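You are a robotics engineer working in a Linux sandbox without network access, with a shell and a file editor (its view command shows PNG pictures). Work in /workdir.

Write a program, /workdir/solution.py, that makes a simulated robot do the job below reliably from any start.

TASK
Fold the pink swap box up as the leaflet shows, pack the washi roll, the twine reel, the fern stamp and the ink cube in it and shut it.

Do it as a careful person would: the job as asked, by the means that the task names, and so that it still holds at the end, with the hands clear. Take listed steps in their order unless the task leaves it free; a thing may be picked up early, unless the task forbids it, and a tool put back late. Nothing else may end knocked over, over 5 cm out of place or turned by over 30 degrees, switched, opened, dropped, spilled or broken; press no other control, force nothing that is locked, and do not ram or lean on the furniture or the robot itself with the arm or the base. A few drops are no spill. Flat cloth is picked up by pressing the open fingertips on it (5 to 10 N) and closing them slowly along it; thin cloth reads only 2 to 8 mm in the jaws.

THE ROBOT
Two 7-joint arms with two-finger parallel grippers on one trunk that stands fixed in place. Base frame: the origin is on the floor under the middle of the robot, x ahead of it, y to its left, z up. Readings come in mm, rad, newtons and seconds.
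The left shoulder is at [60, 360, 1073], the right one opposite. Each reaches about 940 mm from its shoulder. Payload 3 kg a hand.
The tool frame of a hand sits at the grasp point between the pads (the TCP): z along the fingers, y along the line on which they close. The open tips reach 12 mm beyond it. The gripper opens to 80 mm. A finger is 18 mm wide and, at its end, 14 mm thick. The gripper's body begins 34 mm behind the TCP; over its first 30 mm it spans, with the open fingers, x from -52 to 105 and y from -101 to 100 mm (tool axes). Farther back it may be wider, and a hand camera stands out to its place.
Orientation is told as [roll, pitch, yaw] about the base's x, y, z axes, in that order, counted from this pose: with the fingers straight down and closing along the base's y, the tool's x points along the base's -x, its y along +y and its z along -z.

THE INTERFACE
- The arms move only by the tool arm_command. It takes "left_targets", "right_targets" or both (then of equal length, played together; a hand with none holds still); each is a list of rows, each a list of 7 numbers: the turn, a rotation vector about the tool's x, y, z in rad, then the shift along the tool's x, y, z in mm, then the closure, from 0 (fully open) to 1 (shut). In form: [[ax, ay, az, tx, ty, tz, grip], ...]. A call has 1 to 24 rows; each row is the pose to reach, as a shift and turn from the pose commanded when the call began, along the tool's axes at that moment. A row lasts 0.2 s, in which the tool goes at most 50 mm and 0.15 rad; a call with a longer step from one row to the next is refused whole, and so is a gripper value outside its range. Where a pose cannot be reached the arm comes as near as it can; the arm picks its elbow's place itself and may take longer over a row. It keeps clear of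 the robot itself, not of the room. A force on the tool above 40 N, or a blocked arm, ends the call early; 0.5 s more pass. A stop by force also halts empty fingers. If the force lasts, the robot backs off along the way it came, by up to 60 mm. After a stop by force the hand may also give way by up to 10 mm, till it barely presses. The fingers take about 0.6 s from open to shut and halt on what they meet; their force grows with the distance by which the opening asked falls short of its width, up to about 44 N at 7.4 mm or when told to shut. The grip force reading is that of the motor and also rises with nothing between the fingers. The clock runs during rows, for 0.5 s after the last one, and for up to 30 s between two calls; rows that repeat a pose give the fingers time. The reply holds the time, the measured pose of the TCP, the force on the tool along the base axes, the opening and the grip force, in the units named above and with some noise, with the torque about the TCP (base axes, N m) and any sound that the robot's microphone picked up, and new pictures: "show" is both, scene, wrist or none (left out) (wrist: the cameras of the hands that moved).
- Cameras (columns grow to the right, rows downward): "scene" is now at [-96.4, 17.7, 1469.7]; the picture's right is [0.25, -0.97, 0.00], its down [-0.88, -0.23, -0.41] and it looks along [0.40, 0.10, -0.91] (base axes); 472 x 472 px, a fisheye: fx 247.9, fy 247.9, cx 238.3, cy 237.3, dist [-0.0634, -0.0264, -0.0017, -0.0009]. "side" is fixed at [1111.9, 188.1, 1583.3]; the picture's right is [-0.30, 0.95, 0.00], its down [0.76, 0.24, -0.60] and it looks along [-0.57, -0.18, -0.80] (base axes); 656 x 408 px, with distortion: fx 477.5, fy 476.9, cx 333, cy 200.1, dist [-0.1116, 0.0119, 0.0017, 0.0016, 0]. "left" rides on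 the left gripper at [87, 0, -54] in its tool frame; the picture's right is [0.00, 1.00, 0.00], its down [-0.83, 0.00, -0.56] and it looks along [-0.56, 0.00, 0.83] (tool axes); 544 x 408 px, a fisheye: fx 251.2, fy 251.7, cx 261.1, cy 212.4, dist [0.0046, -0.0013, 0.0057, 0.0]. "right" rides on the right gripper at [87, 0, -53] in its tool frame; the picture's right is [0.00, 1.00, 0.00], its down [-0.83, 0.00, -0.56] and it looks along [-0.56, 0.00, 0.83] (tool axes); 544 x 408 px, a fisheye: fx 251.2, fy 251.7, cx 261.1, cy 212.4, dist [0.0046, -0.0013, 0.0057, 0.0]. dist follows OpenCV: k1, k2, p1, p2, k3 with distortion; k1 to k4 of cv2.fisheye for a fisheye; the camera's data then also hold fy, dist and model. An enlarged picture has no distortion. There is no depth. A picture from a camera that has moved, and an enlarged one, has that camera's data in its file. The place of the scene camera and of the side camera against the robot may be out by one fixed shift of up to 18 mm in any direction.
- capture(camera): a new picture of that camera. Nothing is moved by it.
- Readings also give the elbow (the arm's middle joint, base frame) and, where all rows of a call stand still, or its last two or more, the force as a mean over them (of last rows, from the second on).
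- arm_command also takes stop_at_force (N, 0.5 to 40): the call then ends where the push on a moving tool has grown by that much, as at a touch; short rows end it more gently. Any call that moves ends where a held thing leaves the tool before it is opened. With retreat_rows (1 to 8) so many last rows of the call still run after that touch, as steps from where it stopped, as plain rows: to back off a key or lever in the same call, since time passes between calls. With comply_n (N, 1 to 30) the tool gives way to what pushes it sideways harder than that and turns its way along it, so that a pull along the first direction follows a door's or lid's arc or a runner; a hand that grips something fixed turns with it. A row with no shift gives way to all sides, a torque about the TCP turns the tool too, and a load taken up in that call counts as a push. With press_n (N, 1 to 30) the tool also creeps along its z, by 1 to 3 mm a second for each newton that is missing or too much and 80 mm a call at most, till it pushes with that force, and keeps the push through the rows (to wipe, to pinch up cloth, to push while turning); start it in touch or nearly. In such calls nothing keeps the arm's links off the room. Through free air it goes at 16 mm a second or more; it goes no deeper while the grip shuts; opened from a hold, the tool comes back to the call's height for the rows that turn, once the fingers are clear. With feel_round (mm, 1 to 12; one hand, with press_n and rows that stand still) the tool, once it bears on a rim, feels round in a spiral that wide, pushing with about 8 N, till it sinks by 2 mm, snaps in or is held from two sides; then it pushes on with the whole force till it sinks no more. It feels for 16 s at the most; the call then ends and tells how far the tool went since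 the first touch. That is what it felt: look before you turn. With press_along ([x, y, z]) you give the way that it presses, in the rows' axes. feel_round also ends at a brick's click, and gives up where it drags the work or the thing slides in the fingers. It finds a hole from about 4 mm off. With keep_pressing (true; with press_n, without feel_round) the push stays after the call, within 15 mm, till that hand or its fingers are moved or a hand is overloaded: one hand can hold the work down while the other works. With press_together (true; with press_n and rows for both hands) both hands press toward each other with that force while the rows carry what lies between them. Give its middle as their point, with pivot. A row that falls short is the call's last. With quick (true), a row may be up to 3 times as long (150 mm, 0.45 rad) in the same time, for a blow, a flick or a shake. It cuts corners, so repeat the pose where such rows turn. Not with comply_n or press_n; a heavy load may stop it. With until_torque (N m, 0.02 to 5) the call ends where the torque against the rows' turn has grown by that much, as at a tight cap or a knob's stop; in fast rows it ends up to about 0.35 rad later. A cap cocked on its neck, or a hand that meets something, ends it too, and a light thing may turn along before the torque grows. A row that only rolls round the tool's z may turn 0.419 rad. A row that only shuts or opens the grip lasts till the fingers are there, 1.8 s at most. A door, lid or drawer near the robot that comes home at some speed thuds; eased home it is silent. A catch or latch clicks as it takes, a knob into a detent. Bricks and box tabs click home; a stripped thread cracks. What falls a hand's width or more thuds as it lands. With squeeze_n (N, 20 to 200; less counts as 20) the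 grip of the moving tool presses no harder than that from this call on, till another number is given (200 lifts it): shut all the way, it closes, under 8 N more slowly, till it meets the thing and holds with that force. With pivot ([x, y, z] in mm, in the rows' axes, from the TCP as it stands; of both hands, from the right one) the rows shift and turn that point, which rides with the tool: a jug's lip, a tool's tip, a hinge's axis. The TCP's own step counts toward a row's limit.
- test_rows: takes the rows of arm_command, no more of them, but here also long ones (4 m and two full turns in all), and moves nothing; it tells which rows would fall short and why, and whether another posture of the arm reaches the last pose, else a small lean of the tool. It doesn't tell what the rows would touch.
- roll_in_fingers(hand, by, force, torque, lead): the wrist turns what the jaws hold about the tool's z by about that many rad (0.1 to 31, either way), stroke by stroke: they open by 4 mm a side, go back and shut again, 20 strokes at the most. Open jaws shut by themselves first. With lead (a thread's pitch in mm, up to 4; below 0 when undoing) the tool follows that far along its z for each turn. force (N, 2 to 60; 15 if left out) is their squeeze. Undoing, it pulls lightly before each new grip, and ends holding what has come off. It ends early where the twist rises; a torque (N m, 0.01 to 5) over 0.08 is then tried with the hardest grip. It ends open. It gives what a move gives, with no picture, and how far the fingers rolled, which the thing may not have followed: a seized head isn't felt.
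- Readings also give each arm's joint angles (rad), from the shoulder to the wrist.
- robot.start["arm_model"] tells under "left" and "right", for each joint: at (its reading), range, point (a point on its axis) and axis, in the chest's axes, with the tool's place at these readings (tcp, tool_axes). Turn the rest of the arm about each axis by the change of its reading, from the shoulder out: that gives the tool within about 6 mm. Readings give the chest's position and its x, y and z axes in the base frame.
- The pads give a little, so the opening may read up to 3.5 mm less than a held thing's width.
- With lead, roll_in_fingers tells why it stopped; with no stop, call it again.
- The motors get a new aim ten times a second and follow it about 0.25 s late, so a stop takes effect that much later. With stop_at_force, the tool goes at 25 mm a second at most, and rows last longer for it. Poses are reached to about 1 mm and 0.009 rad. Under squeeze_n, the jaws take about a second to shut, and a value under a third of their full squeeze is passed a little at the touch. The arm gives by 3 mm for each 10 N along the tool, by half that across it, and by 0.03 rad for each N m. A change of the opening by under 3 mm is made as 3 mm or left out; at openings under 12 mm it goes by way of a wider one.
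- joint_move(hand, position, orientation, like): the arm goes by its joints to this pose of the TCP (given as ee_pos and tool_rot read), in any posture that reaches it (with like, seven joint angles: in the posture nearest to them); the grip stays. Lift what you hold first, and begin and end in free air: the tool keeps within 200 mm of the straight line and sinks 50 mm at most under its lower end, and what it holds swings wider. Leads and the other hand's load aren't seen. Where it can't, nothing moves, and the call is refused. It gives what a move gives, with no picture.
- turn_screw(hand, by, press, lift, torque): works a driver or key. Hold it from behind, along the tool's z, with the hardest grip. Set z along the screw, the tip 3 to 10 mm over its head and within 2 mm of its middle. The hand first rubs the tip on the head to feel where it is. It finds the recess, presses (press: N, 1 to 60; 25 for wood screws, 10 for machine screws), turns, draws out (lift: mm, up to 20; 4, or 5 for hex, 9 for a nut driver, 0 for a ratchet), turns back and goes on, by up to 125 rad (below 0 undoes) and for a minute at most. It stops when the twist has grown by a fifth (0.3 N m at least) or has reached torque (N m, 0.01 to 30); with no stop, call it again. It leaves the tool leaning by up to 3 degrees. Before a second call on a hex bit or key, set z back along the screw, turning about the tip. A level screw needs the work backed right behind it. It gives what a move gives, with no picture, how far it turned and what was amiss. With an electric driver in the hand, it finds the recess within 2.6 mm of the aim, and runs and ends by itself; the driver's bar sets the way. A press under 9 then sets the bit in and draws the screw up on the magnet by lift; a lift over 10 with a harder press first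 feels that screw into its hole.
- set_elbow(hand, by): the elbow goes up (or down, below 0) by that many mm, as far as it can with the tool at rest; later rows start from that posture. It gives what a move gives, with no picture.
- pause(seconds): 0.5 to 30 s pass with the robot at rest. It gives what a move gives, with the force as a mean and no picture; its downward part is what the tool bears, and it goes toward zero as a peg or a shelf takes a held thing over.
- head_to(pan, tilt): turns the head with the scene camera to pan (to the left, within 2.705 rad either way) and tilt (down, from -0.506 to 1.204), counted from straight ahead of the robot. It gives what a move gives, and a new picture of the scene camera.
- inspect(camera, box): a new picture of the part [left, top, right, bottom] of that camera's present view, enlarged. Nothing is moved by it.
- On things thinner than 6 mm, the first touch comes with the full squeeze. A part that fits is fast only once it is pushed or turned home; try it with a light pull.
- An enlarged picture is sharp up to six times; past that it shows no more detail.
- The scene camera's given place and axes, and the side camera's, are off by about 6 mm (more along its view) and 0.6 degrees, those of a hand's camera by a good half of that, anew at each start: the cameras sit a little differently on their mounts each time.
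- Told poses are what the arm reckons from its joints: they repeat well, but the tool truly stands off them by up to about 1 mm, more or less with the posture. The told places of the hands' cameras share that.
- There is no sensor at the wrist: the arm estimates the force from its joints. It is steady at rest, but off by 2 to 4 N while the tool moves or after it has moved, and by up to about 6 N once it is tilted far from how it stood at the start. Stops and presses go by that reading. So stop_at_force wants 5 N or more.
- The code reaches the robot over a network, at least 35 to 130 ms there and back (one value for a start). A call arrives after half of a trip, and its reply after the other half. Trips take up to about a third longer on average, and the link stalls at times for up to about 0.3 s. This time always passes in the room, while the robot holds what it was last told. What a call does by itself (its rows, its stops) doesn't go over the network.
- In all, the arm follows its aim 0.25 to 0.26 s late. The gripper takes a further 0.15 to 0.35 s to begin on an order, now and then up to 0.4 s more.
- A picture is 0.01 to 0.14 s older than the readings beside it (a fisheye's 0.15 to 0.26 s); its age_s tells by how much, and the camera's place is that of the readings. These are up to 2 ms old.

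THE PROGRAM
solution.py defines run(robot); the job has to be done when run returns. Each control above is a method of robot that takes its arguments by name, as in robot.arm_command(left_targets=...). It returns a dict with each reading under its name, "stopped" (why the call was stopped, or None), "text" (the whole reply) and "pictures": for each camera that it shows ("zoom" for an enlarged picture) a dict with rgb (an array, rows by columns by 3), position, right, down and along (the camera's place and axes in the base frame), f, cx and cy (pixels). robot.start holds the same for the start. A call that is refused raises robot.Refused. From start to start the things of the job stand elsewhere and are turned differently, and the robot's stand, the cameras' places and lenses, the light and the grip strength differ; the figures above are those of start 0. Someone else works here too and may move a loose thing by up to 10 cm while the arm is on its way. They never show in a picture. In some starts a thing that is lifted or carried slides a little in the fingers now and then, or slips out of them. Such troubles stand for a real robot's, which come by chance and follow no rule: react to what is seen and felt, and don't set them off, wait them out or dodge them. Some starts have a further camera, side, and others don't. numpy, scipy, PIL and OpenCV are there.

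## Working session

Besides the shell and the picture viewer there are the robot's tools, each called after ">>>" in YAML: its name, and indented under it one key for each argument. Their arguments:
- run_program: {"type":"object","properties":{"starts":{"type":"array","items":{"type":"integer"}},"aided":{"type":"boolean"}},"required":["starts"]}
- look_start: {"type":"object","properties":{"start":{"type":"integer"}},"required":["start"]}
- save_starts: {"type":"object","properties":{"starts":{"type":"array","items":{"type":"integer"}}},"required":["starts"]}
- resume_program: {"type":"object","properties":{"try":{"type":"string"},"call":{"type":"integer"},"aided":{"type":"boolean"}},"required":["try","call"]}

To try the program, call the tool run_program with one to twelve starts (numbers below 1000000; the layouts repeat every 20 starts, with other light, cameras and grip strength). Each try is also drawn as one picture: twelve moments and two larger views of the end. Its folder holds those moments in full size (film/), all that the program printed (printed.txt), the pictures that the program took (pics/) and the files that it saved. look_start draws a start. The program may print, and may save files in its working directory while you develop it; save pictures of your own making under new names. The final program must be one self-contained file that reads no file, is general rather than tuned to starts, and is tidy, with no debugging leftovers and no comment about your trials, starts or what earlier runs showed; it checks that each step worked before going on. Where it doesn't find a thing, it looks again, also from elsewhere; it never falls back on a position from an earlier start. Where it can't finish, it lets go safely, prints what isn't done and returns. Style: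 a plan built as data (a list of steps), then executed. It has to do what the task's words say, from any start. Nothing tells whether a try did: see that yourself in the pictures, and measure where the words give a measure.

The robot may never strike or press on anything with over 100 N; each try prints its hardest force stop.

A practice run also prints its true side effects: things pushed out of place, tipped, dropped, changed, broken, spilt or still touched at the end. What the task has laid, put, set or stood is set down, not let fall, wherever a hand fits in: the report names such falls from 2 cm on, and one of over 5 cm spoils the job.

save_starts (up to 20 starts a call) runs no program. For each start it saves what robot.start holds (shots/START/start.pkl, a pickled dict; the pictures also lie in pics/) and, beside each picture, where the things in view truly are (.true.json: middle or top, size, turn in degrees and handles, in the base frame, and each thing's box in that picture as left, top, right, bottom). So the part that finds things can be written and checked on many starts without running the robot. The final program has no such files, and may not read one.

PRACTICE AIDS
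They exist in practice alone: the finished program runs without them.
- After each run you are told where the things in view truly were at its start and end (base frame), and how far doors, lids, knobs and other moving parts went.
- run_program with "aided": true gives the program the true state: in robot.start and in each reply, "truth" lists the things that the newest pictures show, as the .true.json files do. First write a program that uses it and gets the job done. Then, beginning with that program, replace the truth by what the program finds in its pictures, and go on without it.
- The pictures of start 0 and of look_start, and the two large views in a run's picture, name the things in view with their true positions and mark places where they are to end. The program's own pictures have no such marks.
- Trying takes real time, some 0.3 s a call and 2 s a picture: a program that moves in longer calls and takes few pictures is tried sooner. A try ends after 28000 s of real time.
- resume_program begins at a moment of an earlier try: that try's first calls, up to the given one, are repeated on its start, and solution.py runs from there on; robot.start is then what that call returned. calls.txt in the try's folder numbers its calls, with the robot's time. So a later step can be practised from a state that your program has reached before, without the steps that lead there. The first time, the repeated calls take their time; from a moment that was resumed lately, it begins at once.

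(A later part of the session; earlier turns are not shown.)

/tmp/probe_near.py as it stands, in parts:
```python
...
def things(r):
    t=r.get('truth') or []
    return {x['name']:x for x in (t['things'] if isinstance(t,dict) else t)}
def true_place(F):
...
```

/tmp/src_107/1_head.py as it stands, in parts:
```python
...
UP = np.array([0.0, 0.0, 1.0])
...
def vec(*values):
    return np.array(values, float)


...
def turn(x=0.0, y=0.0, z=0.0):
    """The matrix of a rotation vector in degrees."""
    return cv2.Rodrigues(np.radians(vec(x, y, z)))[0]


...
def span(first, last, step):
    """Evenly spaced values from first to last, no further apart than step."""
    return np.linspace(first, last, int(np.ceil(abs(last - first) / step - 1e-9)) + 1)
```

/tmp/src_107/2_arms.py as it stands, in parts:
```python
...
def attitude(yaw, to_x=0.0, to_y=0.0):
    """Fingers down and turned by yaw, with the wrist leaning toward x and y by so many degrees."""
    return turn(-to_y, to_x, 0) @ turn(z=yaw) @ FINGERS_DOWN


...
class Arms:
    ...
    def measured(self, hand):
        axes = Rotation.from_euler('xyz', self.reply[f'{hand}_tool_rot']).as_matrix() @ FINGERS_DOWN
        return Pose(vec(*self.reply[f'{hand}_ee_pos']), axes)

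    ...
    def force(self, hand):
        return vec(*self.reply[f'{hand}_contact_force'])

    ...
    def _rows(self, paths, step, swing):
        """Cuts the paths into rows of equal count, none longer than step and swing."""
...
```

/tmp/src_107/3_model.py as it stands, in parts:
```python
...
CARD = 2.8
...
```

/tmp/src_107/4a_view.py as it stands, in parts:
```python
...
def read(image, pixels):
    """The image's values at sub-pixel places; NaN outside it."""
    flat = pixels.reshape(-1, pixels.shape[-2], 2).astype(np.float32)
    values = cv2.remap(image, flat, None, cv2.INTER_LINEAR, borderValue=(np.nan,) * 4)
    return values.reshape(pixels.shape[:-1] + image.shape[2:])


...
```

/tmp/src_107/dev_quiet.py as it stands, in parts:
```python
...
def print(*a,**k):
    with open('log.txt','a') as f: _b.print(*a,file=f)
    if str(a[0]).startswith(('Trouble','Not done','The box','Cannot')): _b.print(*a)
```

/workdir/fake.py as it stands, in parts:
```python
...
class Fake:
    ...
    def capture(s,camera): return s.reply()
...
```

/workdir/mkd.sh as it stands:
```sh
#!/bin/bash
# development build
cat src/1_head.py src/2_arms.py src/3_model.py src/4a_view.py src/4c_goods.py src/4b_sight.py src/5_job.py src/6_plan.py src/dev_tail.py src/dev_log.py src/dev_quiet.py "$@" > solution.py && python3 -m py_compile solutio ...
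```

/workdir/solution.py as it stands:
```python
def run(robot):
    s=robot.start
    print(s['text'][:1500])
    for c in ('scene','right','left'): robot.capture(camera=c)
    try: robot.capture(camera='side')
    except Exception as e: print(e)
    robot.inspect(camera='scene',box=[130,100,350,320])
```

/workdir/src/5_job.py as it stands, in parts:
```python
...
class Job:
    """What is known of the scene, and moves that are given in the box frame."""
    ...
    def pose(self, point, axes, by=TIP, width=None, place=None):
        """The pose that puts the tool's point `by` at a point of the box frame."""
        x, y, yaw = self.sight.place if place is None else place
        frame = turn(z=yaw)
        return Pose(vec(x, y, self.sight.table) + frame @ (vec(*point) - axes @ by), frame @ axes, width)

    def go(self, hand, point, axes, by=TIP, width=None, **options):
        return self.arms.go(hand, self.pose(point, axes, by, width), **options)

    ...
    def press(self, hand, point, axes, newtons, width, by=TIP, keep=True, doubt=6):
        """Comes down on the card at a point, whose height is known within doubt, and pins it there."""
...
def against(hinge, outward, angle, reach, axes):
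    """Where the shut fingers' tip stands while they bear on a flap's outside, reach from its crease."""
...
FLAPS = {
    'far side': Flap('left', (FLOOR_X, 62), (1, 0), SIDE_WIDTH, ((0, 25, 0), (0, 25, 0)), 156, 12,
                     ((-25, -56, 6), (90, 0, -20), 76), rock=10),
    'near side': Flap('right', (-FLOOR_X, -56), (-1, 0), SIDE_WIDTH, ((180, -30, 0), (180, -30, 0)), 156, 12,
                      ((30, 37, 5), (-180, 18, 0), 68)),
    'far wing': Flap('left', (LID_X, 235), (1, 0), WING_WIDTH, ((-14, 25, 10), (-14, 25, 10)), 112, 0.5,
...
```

>>> resume_program:
  try: "116_start707847"
  call: 138

```text
start 707847: the program ran to its end; ended at 245 s after 5 calls; force stops 1, the hardest at 40 N; side effects: swap box is still touched; swap box back is still touched; swap box left side is still touched; picture: runs/124_start707847/film.png
truly, at the start (base frame, mm): pink swap box middle [541.0, 128.0, 761.0], turned 6.0 degrees; washi roll middle [585.0, -123.0, 774.0], turned -105.0 degrees; pink swap box inside top [541.0, 130.0, 763.0], turned 6.0 degrees; twine reel middle [564.0, -200.0, 779.0], turned -105.0 degrees; fern stamp middle [508.0, -102.0, 775.0], turned -101.0 degrees; ink cube middle [487.0, -179.0, 774.0], turned -110.0 degrees; box leaflet middle [757.0, 256.0, 883.0], turned -91.0 degrees; pink swap box right back ear middle [625.0, 238.0, 761.0], turned to 0.0 degrees (shut 90.0, open 0.0); pink swap box right lid wing middle [606.0, 335.0, 761.0], turned to 0.0 degrees (shut 90.0, open 0.0); pink swap box back wall middle [531.0, 228.0, 761.0], turned to -0.0 degrees (shut 90.0, open 0.0); pink swap box lid middle [521.0, 323.0, 761.0], turned to 0.0 degrees (shut 90.0, open 0.0); cream goods tray middle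 [536.0, -151.0, 766.0], turned -105.0 degrees; pink swap box right side middle [636.0, 138.0, 761.0], turned to 0.0 degrees (shut 90.0, open 0.0); pink swap box lid flap middle [511.0, 414.0, 761.0], turned to 0.0 degrees (shut 90.0, open 0.0); pink swap box left back ear middle [436.0, 218.0, 761.0], turned to 0.0 degrees (shut 90.0, open 0.0); pink swap box left lid wing middle [435.0, 317.0, 761.0], turned to 0.0 degrees (shut 90.0, open 0.0)
truly, at the end (base frame, mm): pink swap box middle [454.0, 173.0, 764.0], turned 5.0 degrees; washi roll middle [585.0, -123.0, 774.0], turned -105.0 degrees; pink swap box inside top [454.0, 175.0, 766.0], turned 5.0 degrees; fern stamp middle [508.0, -102.0, 775.0], turned -101.0 degrees; pink swap box left side middle [365.0, 165.0, 783.0], turned to 45.2 degrees (shut 90.0, open 0.0); pink swap box right side middle [530.0, 180.0, 783.0], turned to 83.8 degrees (shut 90.0, open 0.0); pink swap box left front ear middle [375.0, 62.0, 783.0], turned to 0.0 degrees (shut 90.0, open 0.0); pink swap box back wall middle [444.0, 273.0, 764.0], turned to 0.5 degrees (shut 90.0, open 0.0); pink swap box right back ear middle [521.0, 280.0, 783.0], turned to -0.3 degrees (shut 90.0, open 0.0); pink swap box front wall middle [463.0, 73.0, 764.0], turned to 0.2 degrees (shut 90.0, open 0.0); pink swap box left back ear middle [356.0, 264.0, 783.0], turned to 0.0 degrees (shut 90.0, open 0.0); pink swap box wall top middle [466.0, 48.0, 764.0], turned to 0.2 degrees (shut 90.0, open 0.0); pink swap box right front ear middle [540.0, 78.0, 783.0], turned to -0.3 degrees (shut 90.0, open 0.0); pink swap box inner wall middle [468.0, 24.0, 765.0], turned to -0.0 degrees (shut 90.0, open 0.0); pink swap box lid middle [435.0, 369.0,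 765.0], turned to 0.1 degrees (shut 90.0, open 0.0); pink swap box right lid wing middle [520.0, 379.0, 762.0], turned to 0.4 degrees (shut 90.0, open 0.0)
truly, parts that move: pink swap box right back ear turns from 90 (shut) to 0 (open) degrees: 0 at the start, -13.8 to 0 on the way, -0.3 at the end; pink swap box right lid wing turns from 90 (shut) to 0 (open) degrees: 0 at the start, 0 to 0.4 on the way, 0.4 at the end; pink swap box back wall turns from 90 (shut) to 0 (open) degrees: -0 at the start, -1 to 0.6 on the way, 0.5 at the end; pink swap box lid turns from 90 (shut) to 0 (open) degrees: 0 at the start, 0 to 0.1 on the way, 0.1 at the end; pink swap box right side turns from 90 (shut) to 0 (open) degrees: 0 at the start, 0 to 141 on the way, 83.8 at the end; pink swap box lid flap turns from 90 (shut) to 0 (open) degrees: 0 at the start, 0 to 0 on the way, 0 at the end; pink swap box left back ear turns from 90 (shut) to 0 (open) degrees: 0 at the start, 0 to 0 on the way, 0 at the end; pink swap box left lid wing turns from 90 (shut) to 0 (open) degrees: 0 at the start, 0 to 0 on the way, 0 at the end
t: 244.4
left_ee_pos: [480.4, 210.6, 778.8]
left_tool_rot: [0.001, -0.3, -3.1]
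left_contact_force: [1.0, 0.0, 5.0]
left_wrist_torque: [0.16, -0.21, 0.09]
left_width: 67.0
left_grasp_force: 0.0
left_joint angles: [0.148, 0.417, 0.157, 2.356, 0.061, 0.656, -2.852]
left_elbow: [259.1, 317.0, 1329.3]
right_ee_pos: [343.9, 115.1, 797.8]
right_tool_rot: [-0.004, 0.522, -3.11]
right_contact_force: [-2.1, 1.7, -1.3]
right_wrist_torque: [0.01, 0.29, -0.21]
right_width: 0.0
right_grasp_force: 25.8
right_joint angles: [1.0, 0.489, 0.058, 2.206, -1.283, 0.483, -0.949]
right_elbow: [175.9, -170.8, 1312.9]
right joints allow a turn about the tool's z of: [4.712, -2.618]
chest position: [0.1, -0.2, 1073.1]
chest axes: [[1.0, 0.0, -0.0001], [0.0, 1.0, 0.0001], [0.0001, -0.0001, 1.0]]
head pan, tilt: [0.202, 0.949]
stops so far: 1, the hardest at 40 N
stopped in row 14 (left hand): the force on the tool passed its limit at 40 N (the readings are from after the stop); the commanded pose is now the measured one
```

```bash
cd /workdir && cat > /tmp/dev_near.py <<'EOF'

CHUNKS=[8,2,2,1,1,1,1,2]
def run(robot):
    job=Job(robot); s=job.sight; arms=job.arms
    flap=FLAPS['near side']; start=attitude(*flap.attitudes[0]); hinge=(*flap.hinge,CARD/2)
    under = against(hinge, flap.outward, 0, flap.width - 5, start); under[2]-=16
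    m=arms.measured('right'); Q=m.axes@start.T; yaw=np.degrees(np.arctan2(Q[1,0],Q[0,0]))
    o=m.tip-turn(z=yaw)@under; s.place=vec(o[0],o[1],yaw); s.table=o[2]
    F=things(robot.capture(camera='scene')); F.update(things(robot.capture(camera='right'))); _b.print('place',s.place,s.table,'true',true_place(F))
    def on_flap(angle):
        reach = flap.width * np.interp(angle, (0, 60, 130), (0.86, 0.79, 0.74))
        return job.pose(against(hinge, flap.outward, angle, reach, start), start)
    arms.aim['right']=arms.aim['right']._replace(width=0)
    rows=arms._rows({'right':list(map(on_flap,span(0,156,10)))},6,6.8)['right']
    k=0
    def rep(k):
        r=arms.reply; R=turn(z=-yaw)
        _b.print(k,'t',r['t'],'tipR',R@(arms.measured('right').tip-o),'FR',R@arms.force('right'),'tipL',R@(arms.measured('left').tip-o),'FL',R@arms.force('left'),np.round(r['right_joint angles'],2).tolist(),r['stopped'],[l for l in r['text'].split('\n') if 'reach' in l])
    rep(0)
    for n in CHUNKS:
        try: arms.go('right',*rows[k:k+n],step=7)
        except Trouble as t: rep(-1); break
        k+=n; rep(k)
EOF
./mkd.sh /tmp/dev_near.py && echo built
```

```text
built
```

>>> resume_program:
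  try: "116_start707847"
  call: 137
  aided: true

```text
start 707847: the program ran to its end; ended at 250 s after 10 calls; force stops 0; side effects: swap box is still touched; swap box back is still touched; swap box left side is still touched; picture: runs/125_start707847/film.png
truly, at the start (base frame, mm): pink swap box middle [541.0, 128.0, 761.0], turned 6.0 degrees; washi roll middle [585.0, -123.0, 774.0], turned -105.0 degrees; pink swap box inside top [541.0, 130.0, 763.0], turned 6.0 degrees; twine reel middle [564.0, -200.0, 779.0], turned -105.0 degrees; fern stamp middle [508.0, -102.0, 775.0], turned -101.0 degrees; ink cube middle [487.0, -179.0, 774.0], turned -110.0 degrees; box leaflet middle [757.0, 256.0, 883.0], turned -91.0 degrees; pink swap box right back ear middle [625.0, 238.0, 761.0], turned to 0.0 degrees (shut 90.0, open 0.0); pink swap box right lid wing middle [606.0, 335.0, 761.0], turned to 0.0 degrees (shut 90.0, open 0.0); pink swap box back wall middle [531.0, 228.0, 761.0], turned to -0.0 degrees (shut 90.0, open 0.0); pink swap box lid middle [521.0, 323.0, 761.0], turned to 0.0 degrees (shut 90.0, open 0.0); cream goods tray middle [536.0, -151.0, 766.0], turned -105.0 degrees; pink swap box right side middle [636.0, 138.0, 761.0], turned to 0.0 degrees (shut 90.0, open 0.0); pink swap box lid flap middle [511.0, 414.0, 761.0], turned to 0.0 degrees (shut 90.0, open 0.0); pink swap box left back ear middle [436.0, 218.0, 761.0], turned to 0.0 degrees (shut 90.0, open 0.0); pink swap box left lid wing middle [435.0, 317.0, 761.0], turned to 0.0 degrees (shut 90.0, open 0.0)
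truly, at the end (base frame, mm): pink swap box middle [446.0, 174.0, 761.0], turned 3.0 degrees; washi roll middle [585.0, -123.0, 774.0], turned -105.0 degrees; pink swap box inside top [446.0, 176.0, 763.0], turned 3.0 degrees; twine reel middle [564.0, -200.0, 779.0], turned -105.0 degrees; fern stamp middle [508.0, -102.0, 775.0], turned -101.0 degrees; ink cube middle [487.0, -179.0, 774.0], turned -110.0 degrees; pink swap box left front ear middle [387.0, 68.0, 781.0], turned to 0.0 degrees (shut 90.0, open 0.0); pink swap box right side middle [522.0, 178.0, 783.0], turned to 83.9 degrees (shut 90.0, open 0.0); pink swap box left side middle [382.0, 171.0, 781.0], turned to 116.2 degrees (shut 90.0, open 0.0); pink swap box back wall middle [441.0, 275.0, 761.0], turned to 0.0 degrees (shut 90.0, open 0.0); pink swap box right back ear middle [518.0, 278.0, 783.0], turned to -0.3 degrees (shut 90.0, open 0.0); pink swap box front wall middle [451.0, 73.0, 762.0], turned to 0.2 degrees (shut 90.0, open 0.0); pink swap box wall top middle [452.0, 48.0, 762.0], turned to 0.2 degrees (shut 90.0, open 0.0); pink swap box left back ear middle [377.0, 271.0, 781.0], turned to 0.0 degrees (shut 90.0, open 0.0); pink swap box inner wall middle [453.0, 24.0, 762.0], turned to -0.0 degrees (shut 90.0, open 0.0); pink swap box right front ear middle [527.0, 75.0, 783.0], turned to -0.3 degrees (shut 90.0, open 0.0)
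truly, parts that move: pink swap box right back ear turns from 90 (shut) to 0 (open) degrees: 0 at the start, -13.8 to 0 on the way, -0.3 at the end; pink swap box right lid wing turns from 90 (shut) to 0 (open) degrees: 0 at the start, 0 to 0 on the way, 0 at the end; pink swap box back wall turns from 90 (shut) to 0 (open) degrees: -0 at the start, -1 to 0.9 on the way, 0 at the end; pink swap box lid turns from 90 (shut) to 0 (open) degrees: 0 at the start, 0 to 0 on the way, -0 at the end; pink swap box right side turns from 90 (shut) to 0 (open) degrees: 0 at the start, 0 to 141 on the way, 83.9 at the end; pink swap box lid flap turns from 90 (shut) to 0 (open) degrees: 0 at the start, 0 to 0 on the way, 0 at the end; pink swap box left back ear turns from 90 (shut) to 0 (open) degrees: 0 at the start, 0 to 0 on the way, 0 at the end; pink swap box left lid wing turns from 90 (shut) to 0 (open) degrees: 0 at the start, 0 to 0 on the way, 0 at the end
place [442.1 173.9   1.6] 760.9758486773115 true [442.  174.8   1.5]
0 t 241.0 tipR [-117.4  -56.   -21.9] FR [-1.9  2.3 -1.7] tipL [31.7 36.   4.7] FL [-6.3  0.5 21.3] [1.06, 0.6, 0.03, 2.17, -1.39, 0.48, -0.78] None []
8 t 243.5 tipR [-113.5  -57.1   10. ] FR [-6.3 -0.8 -5.4] tipL [33.4 36.   6.9] FL [-1.6  0.9 23. ] [1.03, 0.52, 0.05, 2.22, -1.32, 0.49, -0.87] None []
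10 t 244.6 tipR [-105.2  -57.    19.2] FR [-3.7  1.1 -4.6] tipL [33.8 35.9  5.7] FL [ 0.1  0.9 20. ] [1.02, 0.5, 0.06, 2.22, -1.3, 0.49, -0.91] None []
12 t 245.6 tipR [-95.3 -56.9  25.2] FR [-5.2 -0.8 -5.4] tipL [33.8 36.2  5.1] FL [-0.4  1.  22.3] [1.0, 0.49, 0.06, 2.21, -1.28, 0.48, -0.94] None []
13 t 246.6 tipR [-90.6 -55.1  27.9] FR [-4.8  1.8 -3.2] tipL [34.2 35.9  4.6] FL [ 1.4 -0.7 19.8] [1.0, 0.49, 0.06, 2.2, -1.27, 0.49, -0.97] None []
14 t 247.4 tipR [-85.6 -55.5  28.3] FR [-5.   0.8 -2.5] tipL [34.7 35.8  4.7] FL [ 1.5  0.3 20.2] [0.99, 0.49, 0.06, 2.19, -1.26, 0.49, -0.98] None []
15 t 248.2 tipR [-80.  -55.3  28.6] FR [-5.9  1.7 -1. ] tipL [34.7 35.8  4.7] FL [ 1.4  0.2 21. ] [0.98, 0.5, 0.06, 2.18, -1.26, 0.48, -1.0] None []
16 t 249.1 tipR [-74.8 -55.1  28.6] FR [-5.3  2.3 -0.8] tipL [34.7 35.8  4.7] FL [ 1.3  0.9 23.2] [0.98, 0.5, 0.05, 2.18, -1.26, 0.48, -1.0] None []
18 t 250.1 tipR [-64.2 -54.8  24.8] FR [-5.4  3.5  2.8] tipL [34.7 35.8  4.7] FL [ 1.2  1.1 23.1] [0.96, 0.52, 0.04, 2.15, -1.27, 0.47, -1.01] None []
```

```bash
cd /workdir && sed -i "s/((30, 37, 5), (-180, 18, 0), 68))/((18, 37, 5), (-180, 18, 0), 68))/" src/5_job.py && grep -n "(18, 37, 5)" src/5_job.py && python3 - <<'EOF'
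s=open('/tmp/dev_near.py').read()
a=s.index("    m=arms.measured('right')"); b=s.index("    def on_flap")
s=s[:a]+"""    s.place=vec(442.1,173.9,1.6); s.table=760.98; yaw=1.6; o=vec(442.1,173.9,760.98)
    point, lean, width = flap.holder
    job.press('left', point, attitude(*lean), 22, width)
    outside=under+17*vec(-1,0,0)
    job.go('right', outside + 45 * UP, start); job.go('right', outside, start, step=20); job.go('right', under, start, step=10)
"""+s[b:]
s=s.replace("CHUNKS=[8,2,2,1,1,1,1,2]","CHUNKS=[8,2,2,6,20]").replace("span(0,156,10)","span(0,168,10)")
open('/tmp/dev_near2.py','w').write(s)
EOF
./mkd.sh /tmp/dev_near2.py && echo built
```

```text
295:                      ((18, 37, 5), (-180, 18, 0), 68)),
built
```

>>> resume_program:
  try: "116_start707847"
  call: 129
  aided: true

```text
start 707847: the program ran to its end; ended at 251 s after 13 calls; force stops 0; side effects: swap box is still touched; swap box back is still touched; swap box left side is still touched; picture: runs/126_start707847/film.png
truly, at the start (base frame, mm): pink swap box middle [541.0, 128.0, 761.0], turned 6.0 degrees; washi roll middle [585.0, -123.0, 774.0], turned -105.0 degrees; pink swap box inside top [541.0, 130.0, 763.0], turned 6.0 degrees; twine reel middle [564.0, -200.0, 779.0], turned -105.0 degrees; fern stamp middle [508.0, -102.0, 775.0], turned -101.0 degrees; ink cube middle [487.0, -179.0, 774.0], turned -110.0 degrees; box leaflet middle [757.0, 256.0, 883.0], turned -91.0 degrees; pink swap box right back ear middle [625.0, 238.0, 761.0], turned to 0.0 degrees (shut 90.0, open 0.0); pink swap box right lid wing middle [606.0, 335.0, 761.0], turned to 0.0 degrees (shut 90.0, open 0.0); pink swap box back wall middle [531.0, 228.0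, 761.0], turned to -0.0 degrees (shut 90.0, open 0.0); pink swap box lid middle [521.0, 323.0, 761.0], turned to 0.0 degrees (shut 90.0, open 0.0); cream goods tray middle [536.0, -151.0, 766.0], turned -105.0 degrees; pink swap box right side middle [636.0, 138.0, 761.0], turned to 0.0 degrees (shut 90.0, open 0.0); pink swap box lid flap middle [511.0, 414.0, 761.0], turned to 0.0 degrees (shut 90.0, open 0.0); pink swap box left back ear middle [436.0, 218.0, 761.0], turned to 0.0 degrees (shut 90.0, open 0.0); pink swap box left lid wing middle [435.0, 317.0, 761.0], turned to 0.0 degrees (shut 90.0, open 0.0)
truly, at the end (base frame, mm): pink swap box middle [452.0, 175.0, 761.0], turned 5.0 degrees; washi roll middle [585.0, -123.0, 774.0], turned -105.0 degrees; pink swap box inside top [452.0, 176.0, 763.0], turned 5.0 degrees; twine reel middle [564.0, -200.0, 779.0], turned -105.0 degrees; fern stamp middle [508.0, -102.0, 775.0], turned -101.0 degrees; ink cube middle [487.0, -179.0, 774.0], turned -110.0 degrees; pink swap box left front ear middle [400.0, 68.0, 781.0], turned to -17.7 degrees (shut 90.0, open 0.0); pink swap box left side middle [396.0, 170.0, 774.0], turned to 143.3 degrees (shut 90.0, open 0.0); pink swap box right side middle [528.0, 182.0, 783.0], turned to 83.9 degrees (shut 90.0, open 0.0); pink swap box back wall middle [443.0, 275.0, 761.0], turned to 0.0 degrees (shut 90.0, open 0.0); pink swap box front wall middle [461.0, 74.0, 762.0], turned to 0.0 degrees (shut 90.0, open 0.0); pink swap box right back ear middle [519.0, 281.0, 783.0], turned to -0.3 degrees (shut 90.0, open 0.0); pink swap box wall top middle [463.0, 50.0, 762.0], turned to 0.2 degrees (shut 90.0, open 0.0); pink swap box left back ear middle [382.0, 268.0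, 780.0], turned to -17.7 degrees (shut 90.0, open 0.0); pink swap box inner wall middle [465.0, 25.0, 762.0], turned to -0.0 degrees (shut 90.0, open 0.0); pink swap box right front ear middle [537.0, 79.0, 783.0], turned to -0.3 degrees (shut 90.0, open 0.0)
truly, parts that move: pink swap box right back ear turns from 90 (shut) to 0 (open) degrees: 0 at the start, -13.8 to 0 on the way, -0.3 at the end; pink swap box right lid wing turns from 90 (shut) to 0 (open) degrees: 0 at the start, 0 to 0 on the way, 0 at the end; pink swap box back wall turns from 90 (shut) to 0 (open) degrees: -0 at the start, -1 to -0 on the way, 0 at the end; pink swap box lid turns from 90 (shut) to 0 (open) degrees: 0 at the start, 0 to 0 on the way, -0 at the end; pink swap box right side turns from 90 (shut) to 0 (open) degrees: 0 at the start, 0 to 141 on the way, 83.9 at the end; pink swap box lid flap turns from 90 (shut) to 0 (open) degrees: 0 at the start, 0 to 0 on the way, 0 at the end; pink swap box left back ear turns from 90 (shut) to 0 (open) degrees: 0 at the start, -17.7 to 0 on the way, -17.7 at the end; pink swap box left lid wing turns from 90 (shut) to 0 (open) degrees: 0 at the start, 0 to 0 on the way, 0 at the end
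0 t 242.8 tipR [-118.4  -56.3  -21.9] FR [-2.8  1.7 -1.5] tipL [18.3 37.   4.6] FL [-6.2  2.7 23. ] [1.06, 0.6, 0.04, 2.17, -1.39, 0.48, -0.78] None []
8 t 245.0 tipR [-114.5  -56.3    7.5] FR [-4.  -0.5 -5. ] tipL [20.1 36.6  4.7] FL [-3.2  1.8 20.4] [1.03, 0.52, 0.06, 2.21, -1.32, 0.49, -0.87] None []
10 t 246.1 tipR [-109.5  -56.7   15.5] FR [-4.7 -0.2 -4.7] tipL [20.5 36.5  4.7] FL [-4.   1.9 23.1] [1.02, 0.5, 0.06, 2.22, -1.3, 0.49, -0.9] None []
12 t 247.1 tipR [-100.6  -56.4   24.1] FR [-5.5  0.2 -3.4] tipL [20.3 36.5  4.6] FL [-3.1  1.9 22.9] [1.01, 0.49, 0.06, 2.21, -1.28, 0.49, -0.93] None []
18 t 248.9 tipR [-68.6 -54.8  27.6] FR [-4.7  1.7  1.2] tipL [20.6 36.5  4.6] FL [-2.7  1.5 23.4] [0.97, 0.51, 0.05, 2.16, -1.27, 0.48, -1.0] None []
38 t 251.0 tipR [-42.3 -55.5  17.5] FR [-15.3  -3.1   8.9] tipL [24.6 37.5  4.8] FL [ 5.9  3.4 20.1] [0.94, 0.56, 0.03, 2.11, -1.28, 0.45, -1.03] None []
```

```bash
cd /workdir && ls src && cat mkf.sh && ./mkf.sh && wc solution.py && diff /tmp/solution_107.py solution.py
```

```text
1_head.py
2_arms.py
3_model.py
4a_view.py
4b_sight.py
4c_goods.py
5_job.py
6_plan.py
dev_drop.py
dev_log.py
dev_pack.py
dev_quiet.py
dev_sight.py
dev_tail.py
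#!/bin/bash
# final build
cat src/1_head.py src/2_arms.py src/3_model.py src/4a_view.py src/4c_goods.py src/4b_sight.py src/5_job.py src/6_plan.py > solution.py && python3 -m py_compile solution.py
 1954 11740 97042 solution.py
1122c1122
<                 if 4 < self.arms.opening(hand) < 50:
---
>                 if 1.5 < self.arms.opening(hand) < 50:
1167c1167,1168
<         return self.angle['back wall'] + self.angle['lid'] > 6
---
>         back, lid = self.angle['back wall'], self.angle['lid']
>         return back + lid > 6 and min(back, lid) > 1.5
1301c1302
<                       ((30, 37, 5), (-180, 18, 0), 68)),
---
>                       ((18, 37, 5), (-180, 18, 0), 68)),
1509a1511,1535
> def tipped(job, pose, y, angle):
>     """A pose turned about the line on the table at this y of the box frame; above 0 the box's back rises."""
>     pivot = job.pose((0, y, 0), FINGERS_DOWN, by=(0, 0, 0)).position
>     return pose.turned(turn(*turn(z=job.sight.place[2]) @ (angle, 0, 0)), pivot)
> 
> 
> def crease_back_wall(job):
>     """Pins the back wall and tips the box over its crease, since a lift by the lid may bend the lid's crease only."""
>     arms, axes = job.arms, attitude(90, 0, -20)
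>     job.fly('right', (-FLOOR_X, -60, 70), axes, width=30)
>     job.press('left', (22, 108, 7), attitude(-90, 0, 30), 20, 40)
>     if not job.go('right', (-FLOOR_X, -45, 24), axes, stop_at_force=10):
>         raise Trouble('the fingers did not pass the near side')
>     arms.jaws('right', 0, squeeze_n=20)
>     way = [tipped(job, arms.aim['right'], FLOOR_Y, -angle) for angle in span(0, 32, 4)]
>     try:
>         arms.go('right', *way, step=10, swing=3, dwell=2)
>         arms.pause(5)
>     finally:
>         lower = [pose for pose in way[:0:-1] if pose.position[2] < arms.aim['right'].position[2]]
>         arms.go('right', *lower, way[0], step=10, swing=3, dwell=2)
>         arms.jaws('right', 30, squeeze_n=200)
>     job.rise('right')
> 
> 
1512a1539
>     crease_back_wall(job)
1516,1517c1543
<     toe = job.pose((0, -FLOOR_Y - 1, 0), start, by=(0, 0, 0)).position
<     arms.go('right', level.turned(turn(*turn(z=job.sight.place[2]) @ (8, 0, 0)), toe), swing=1.7, dwell=1)
---
>     arms.go('right', tipped(job, level, -FLOOR_Y - 1, 8), swing=1.7, dwell=1)
```

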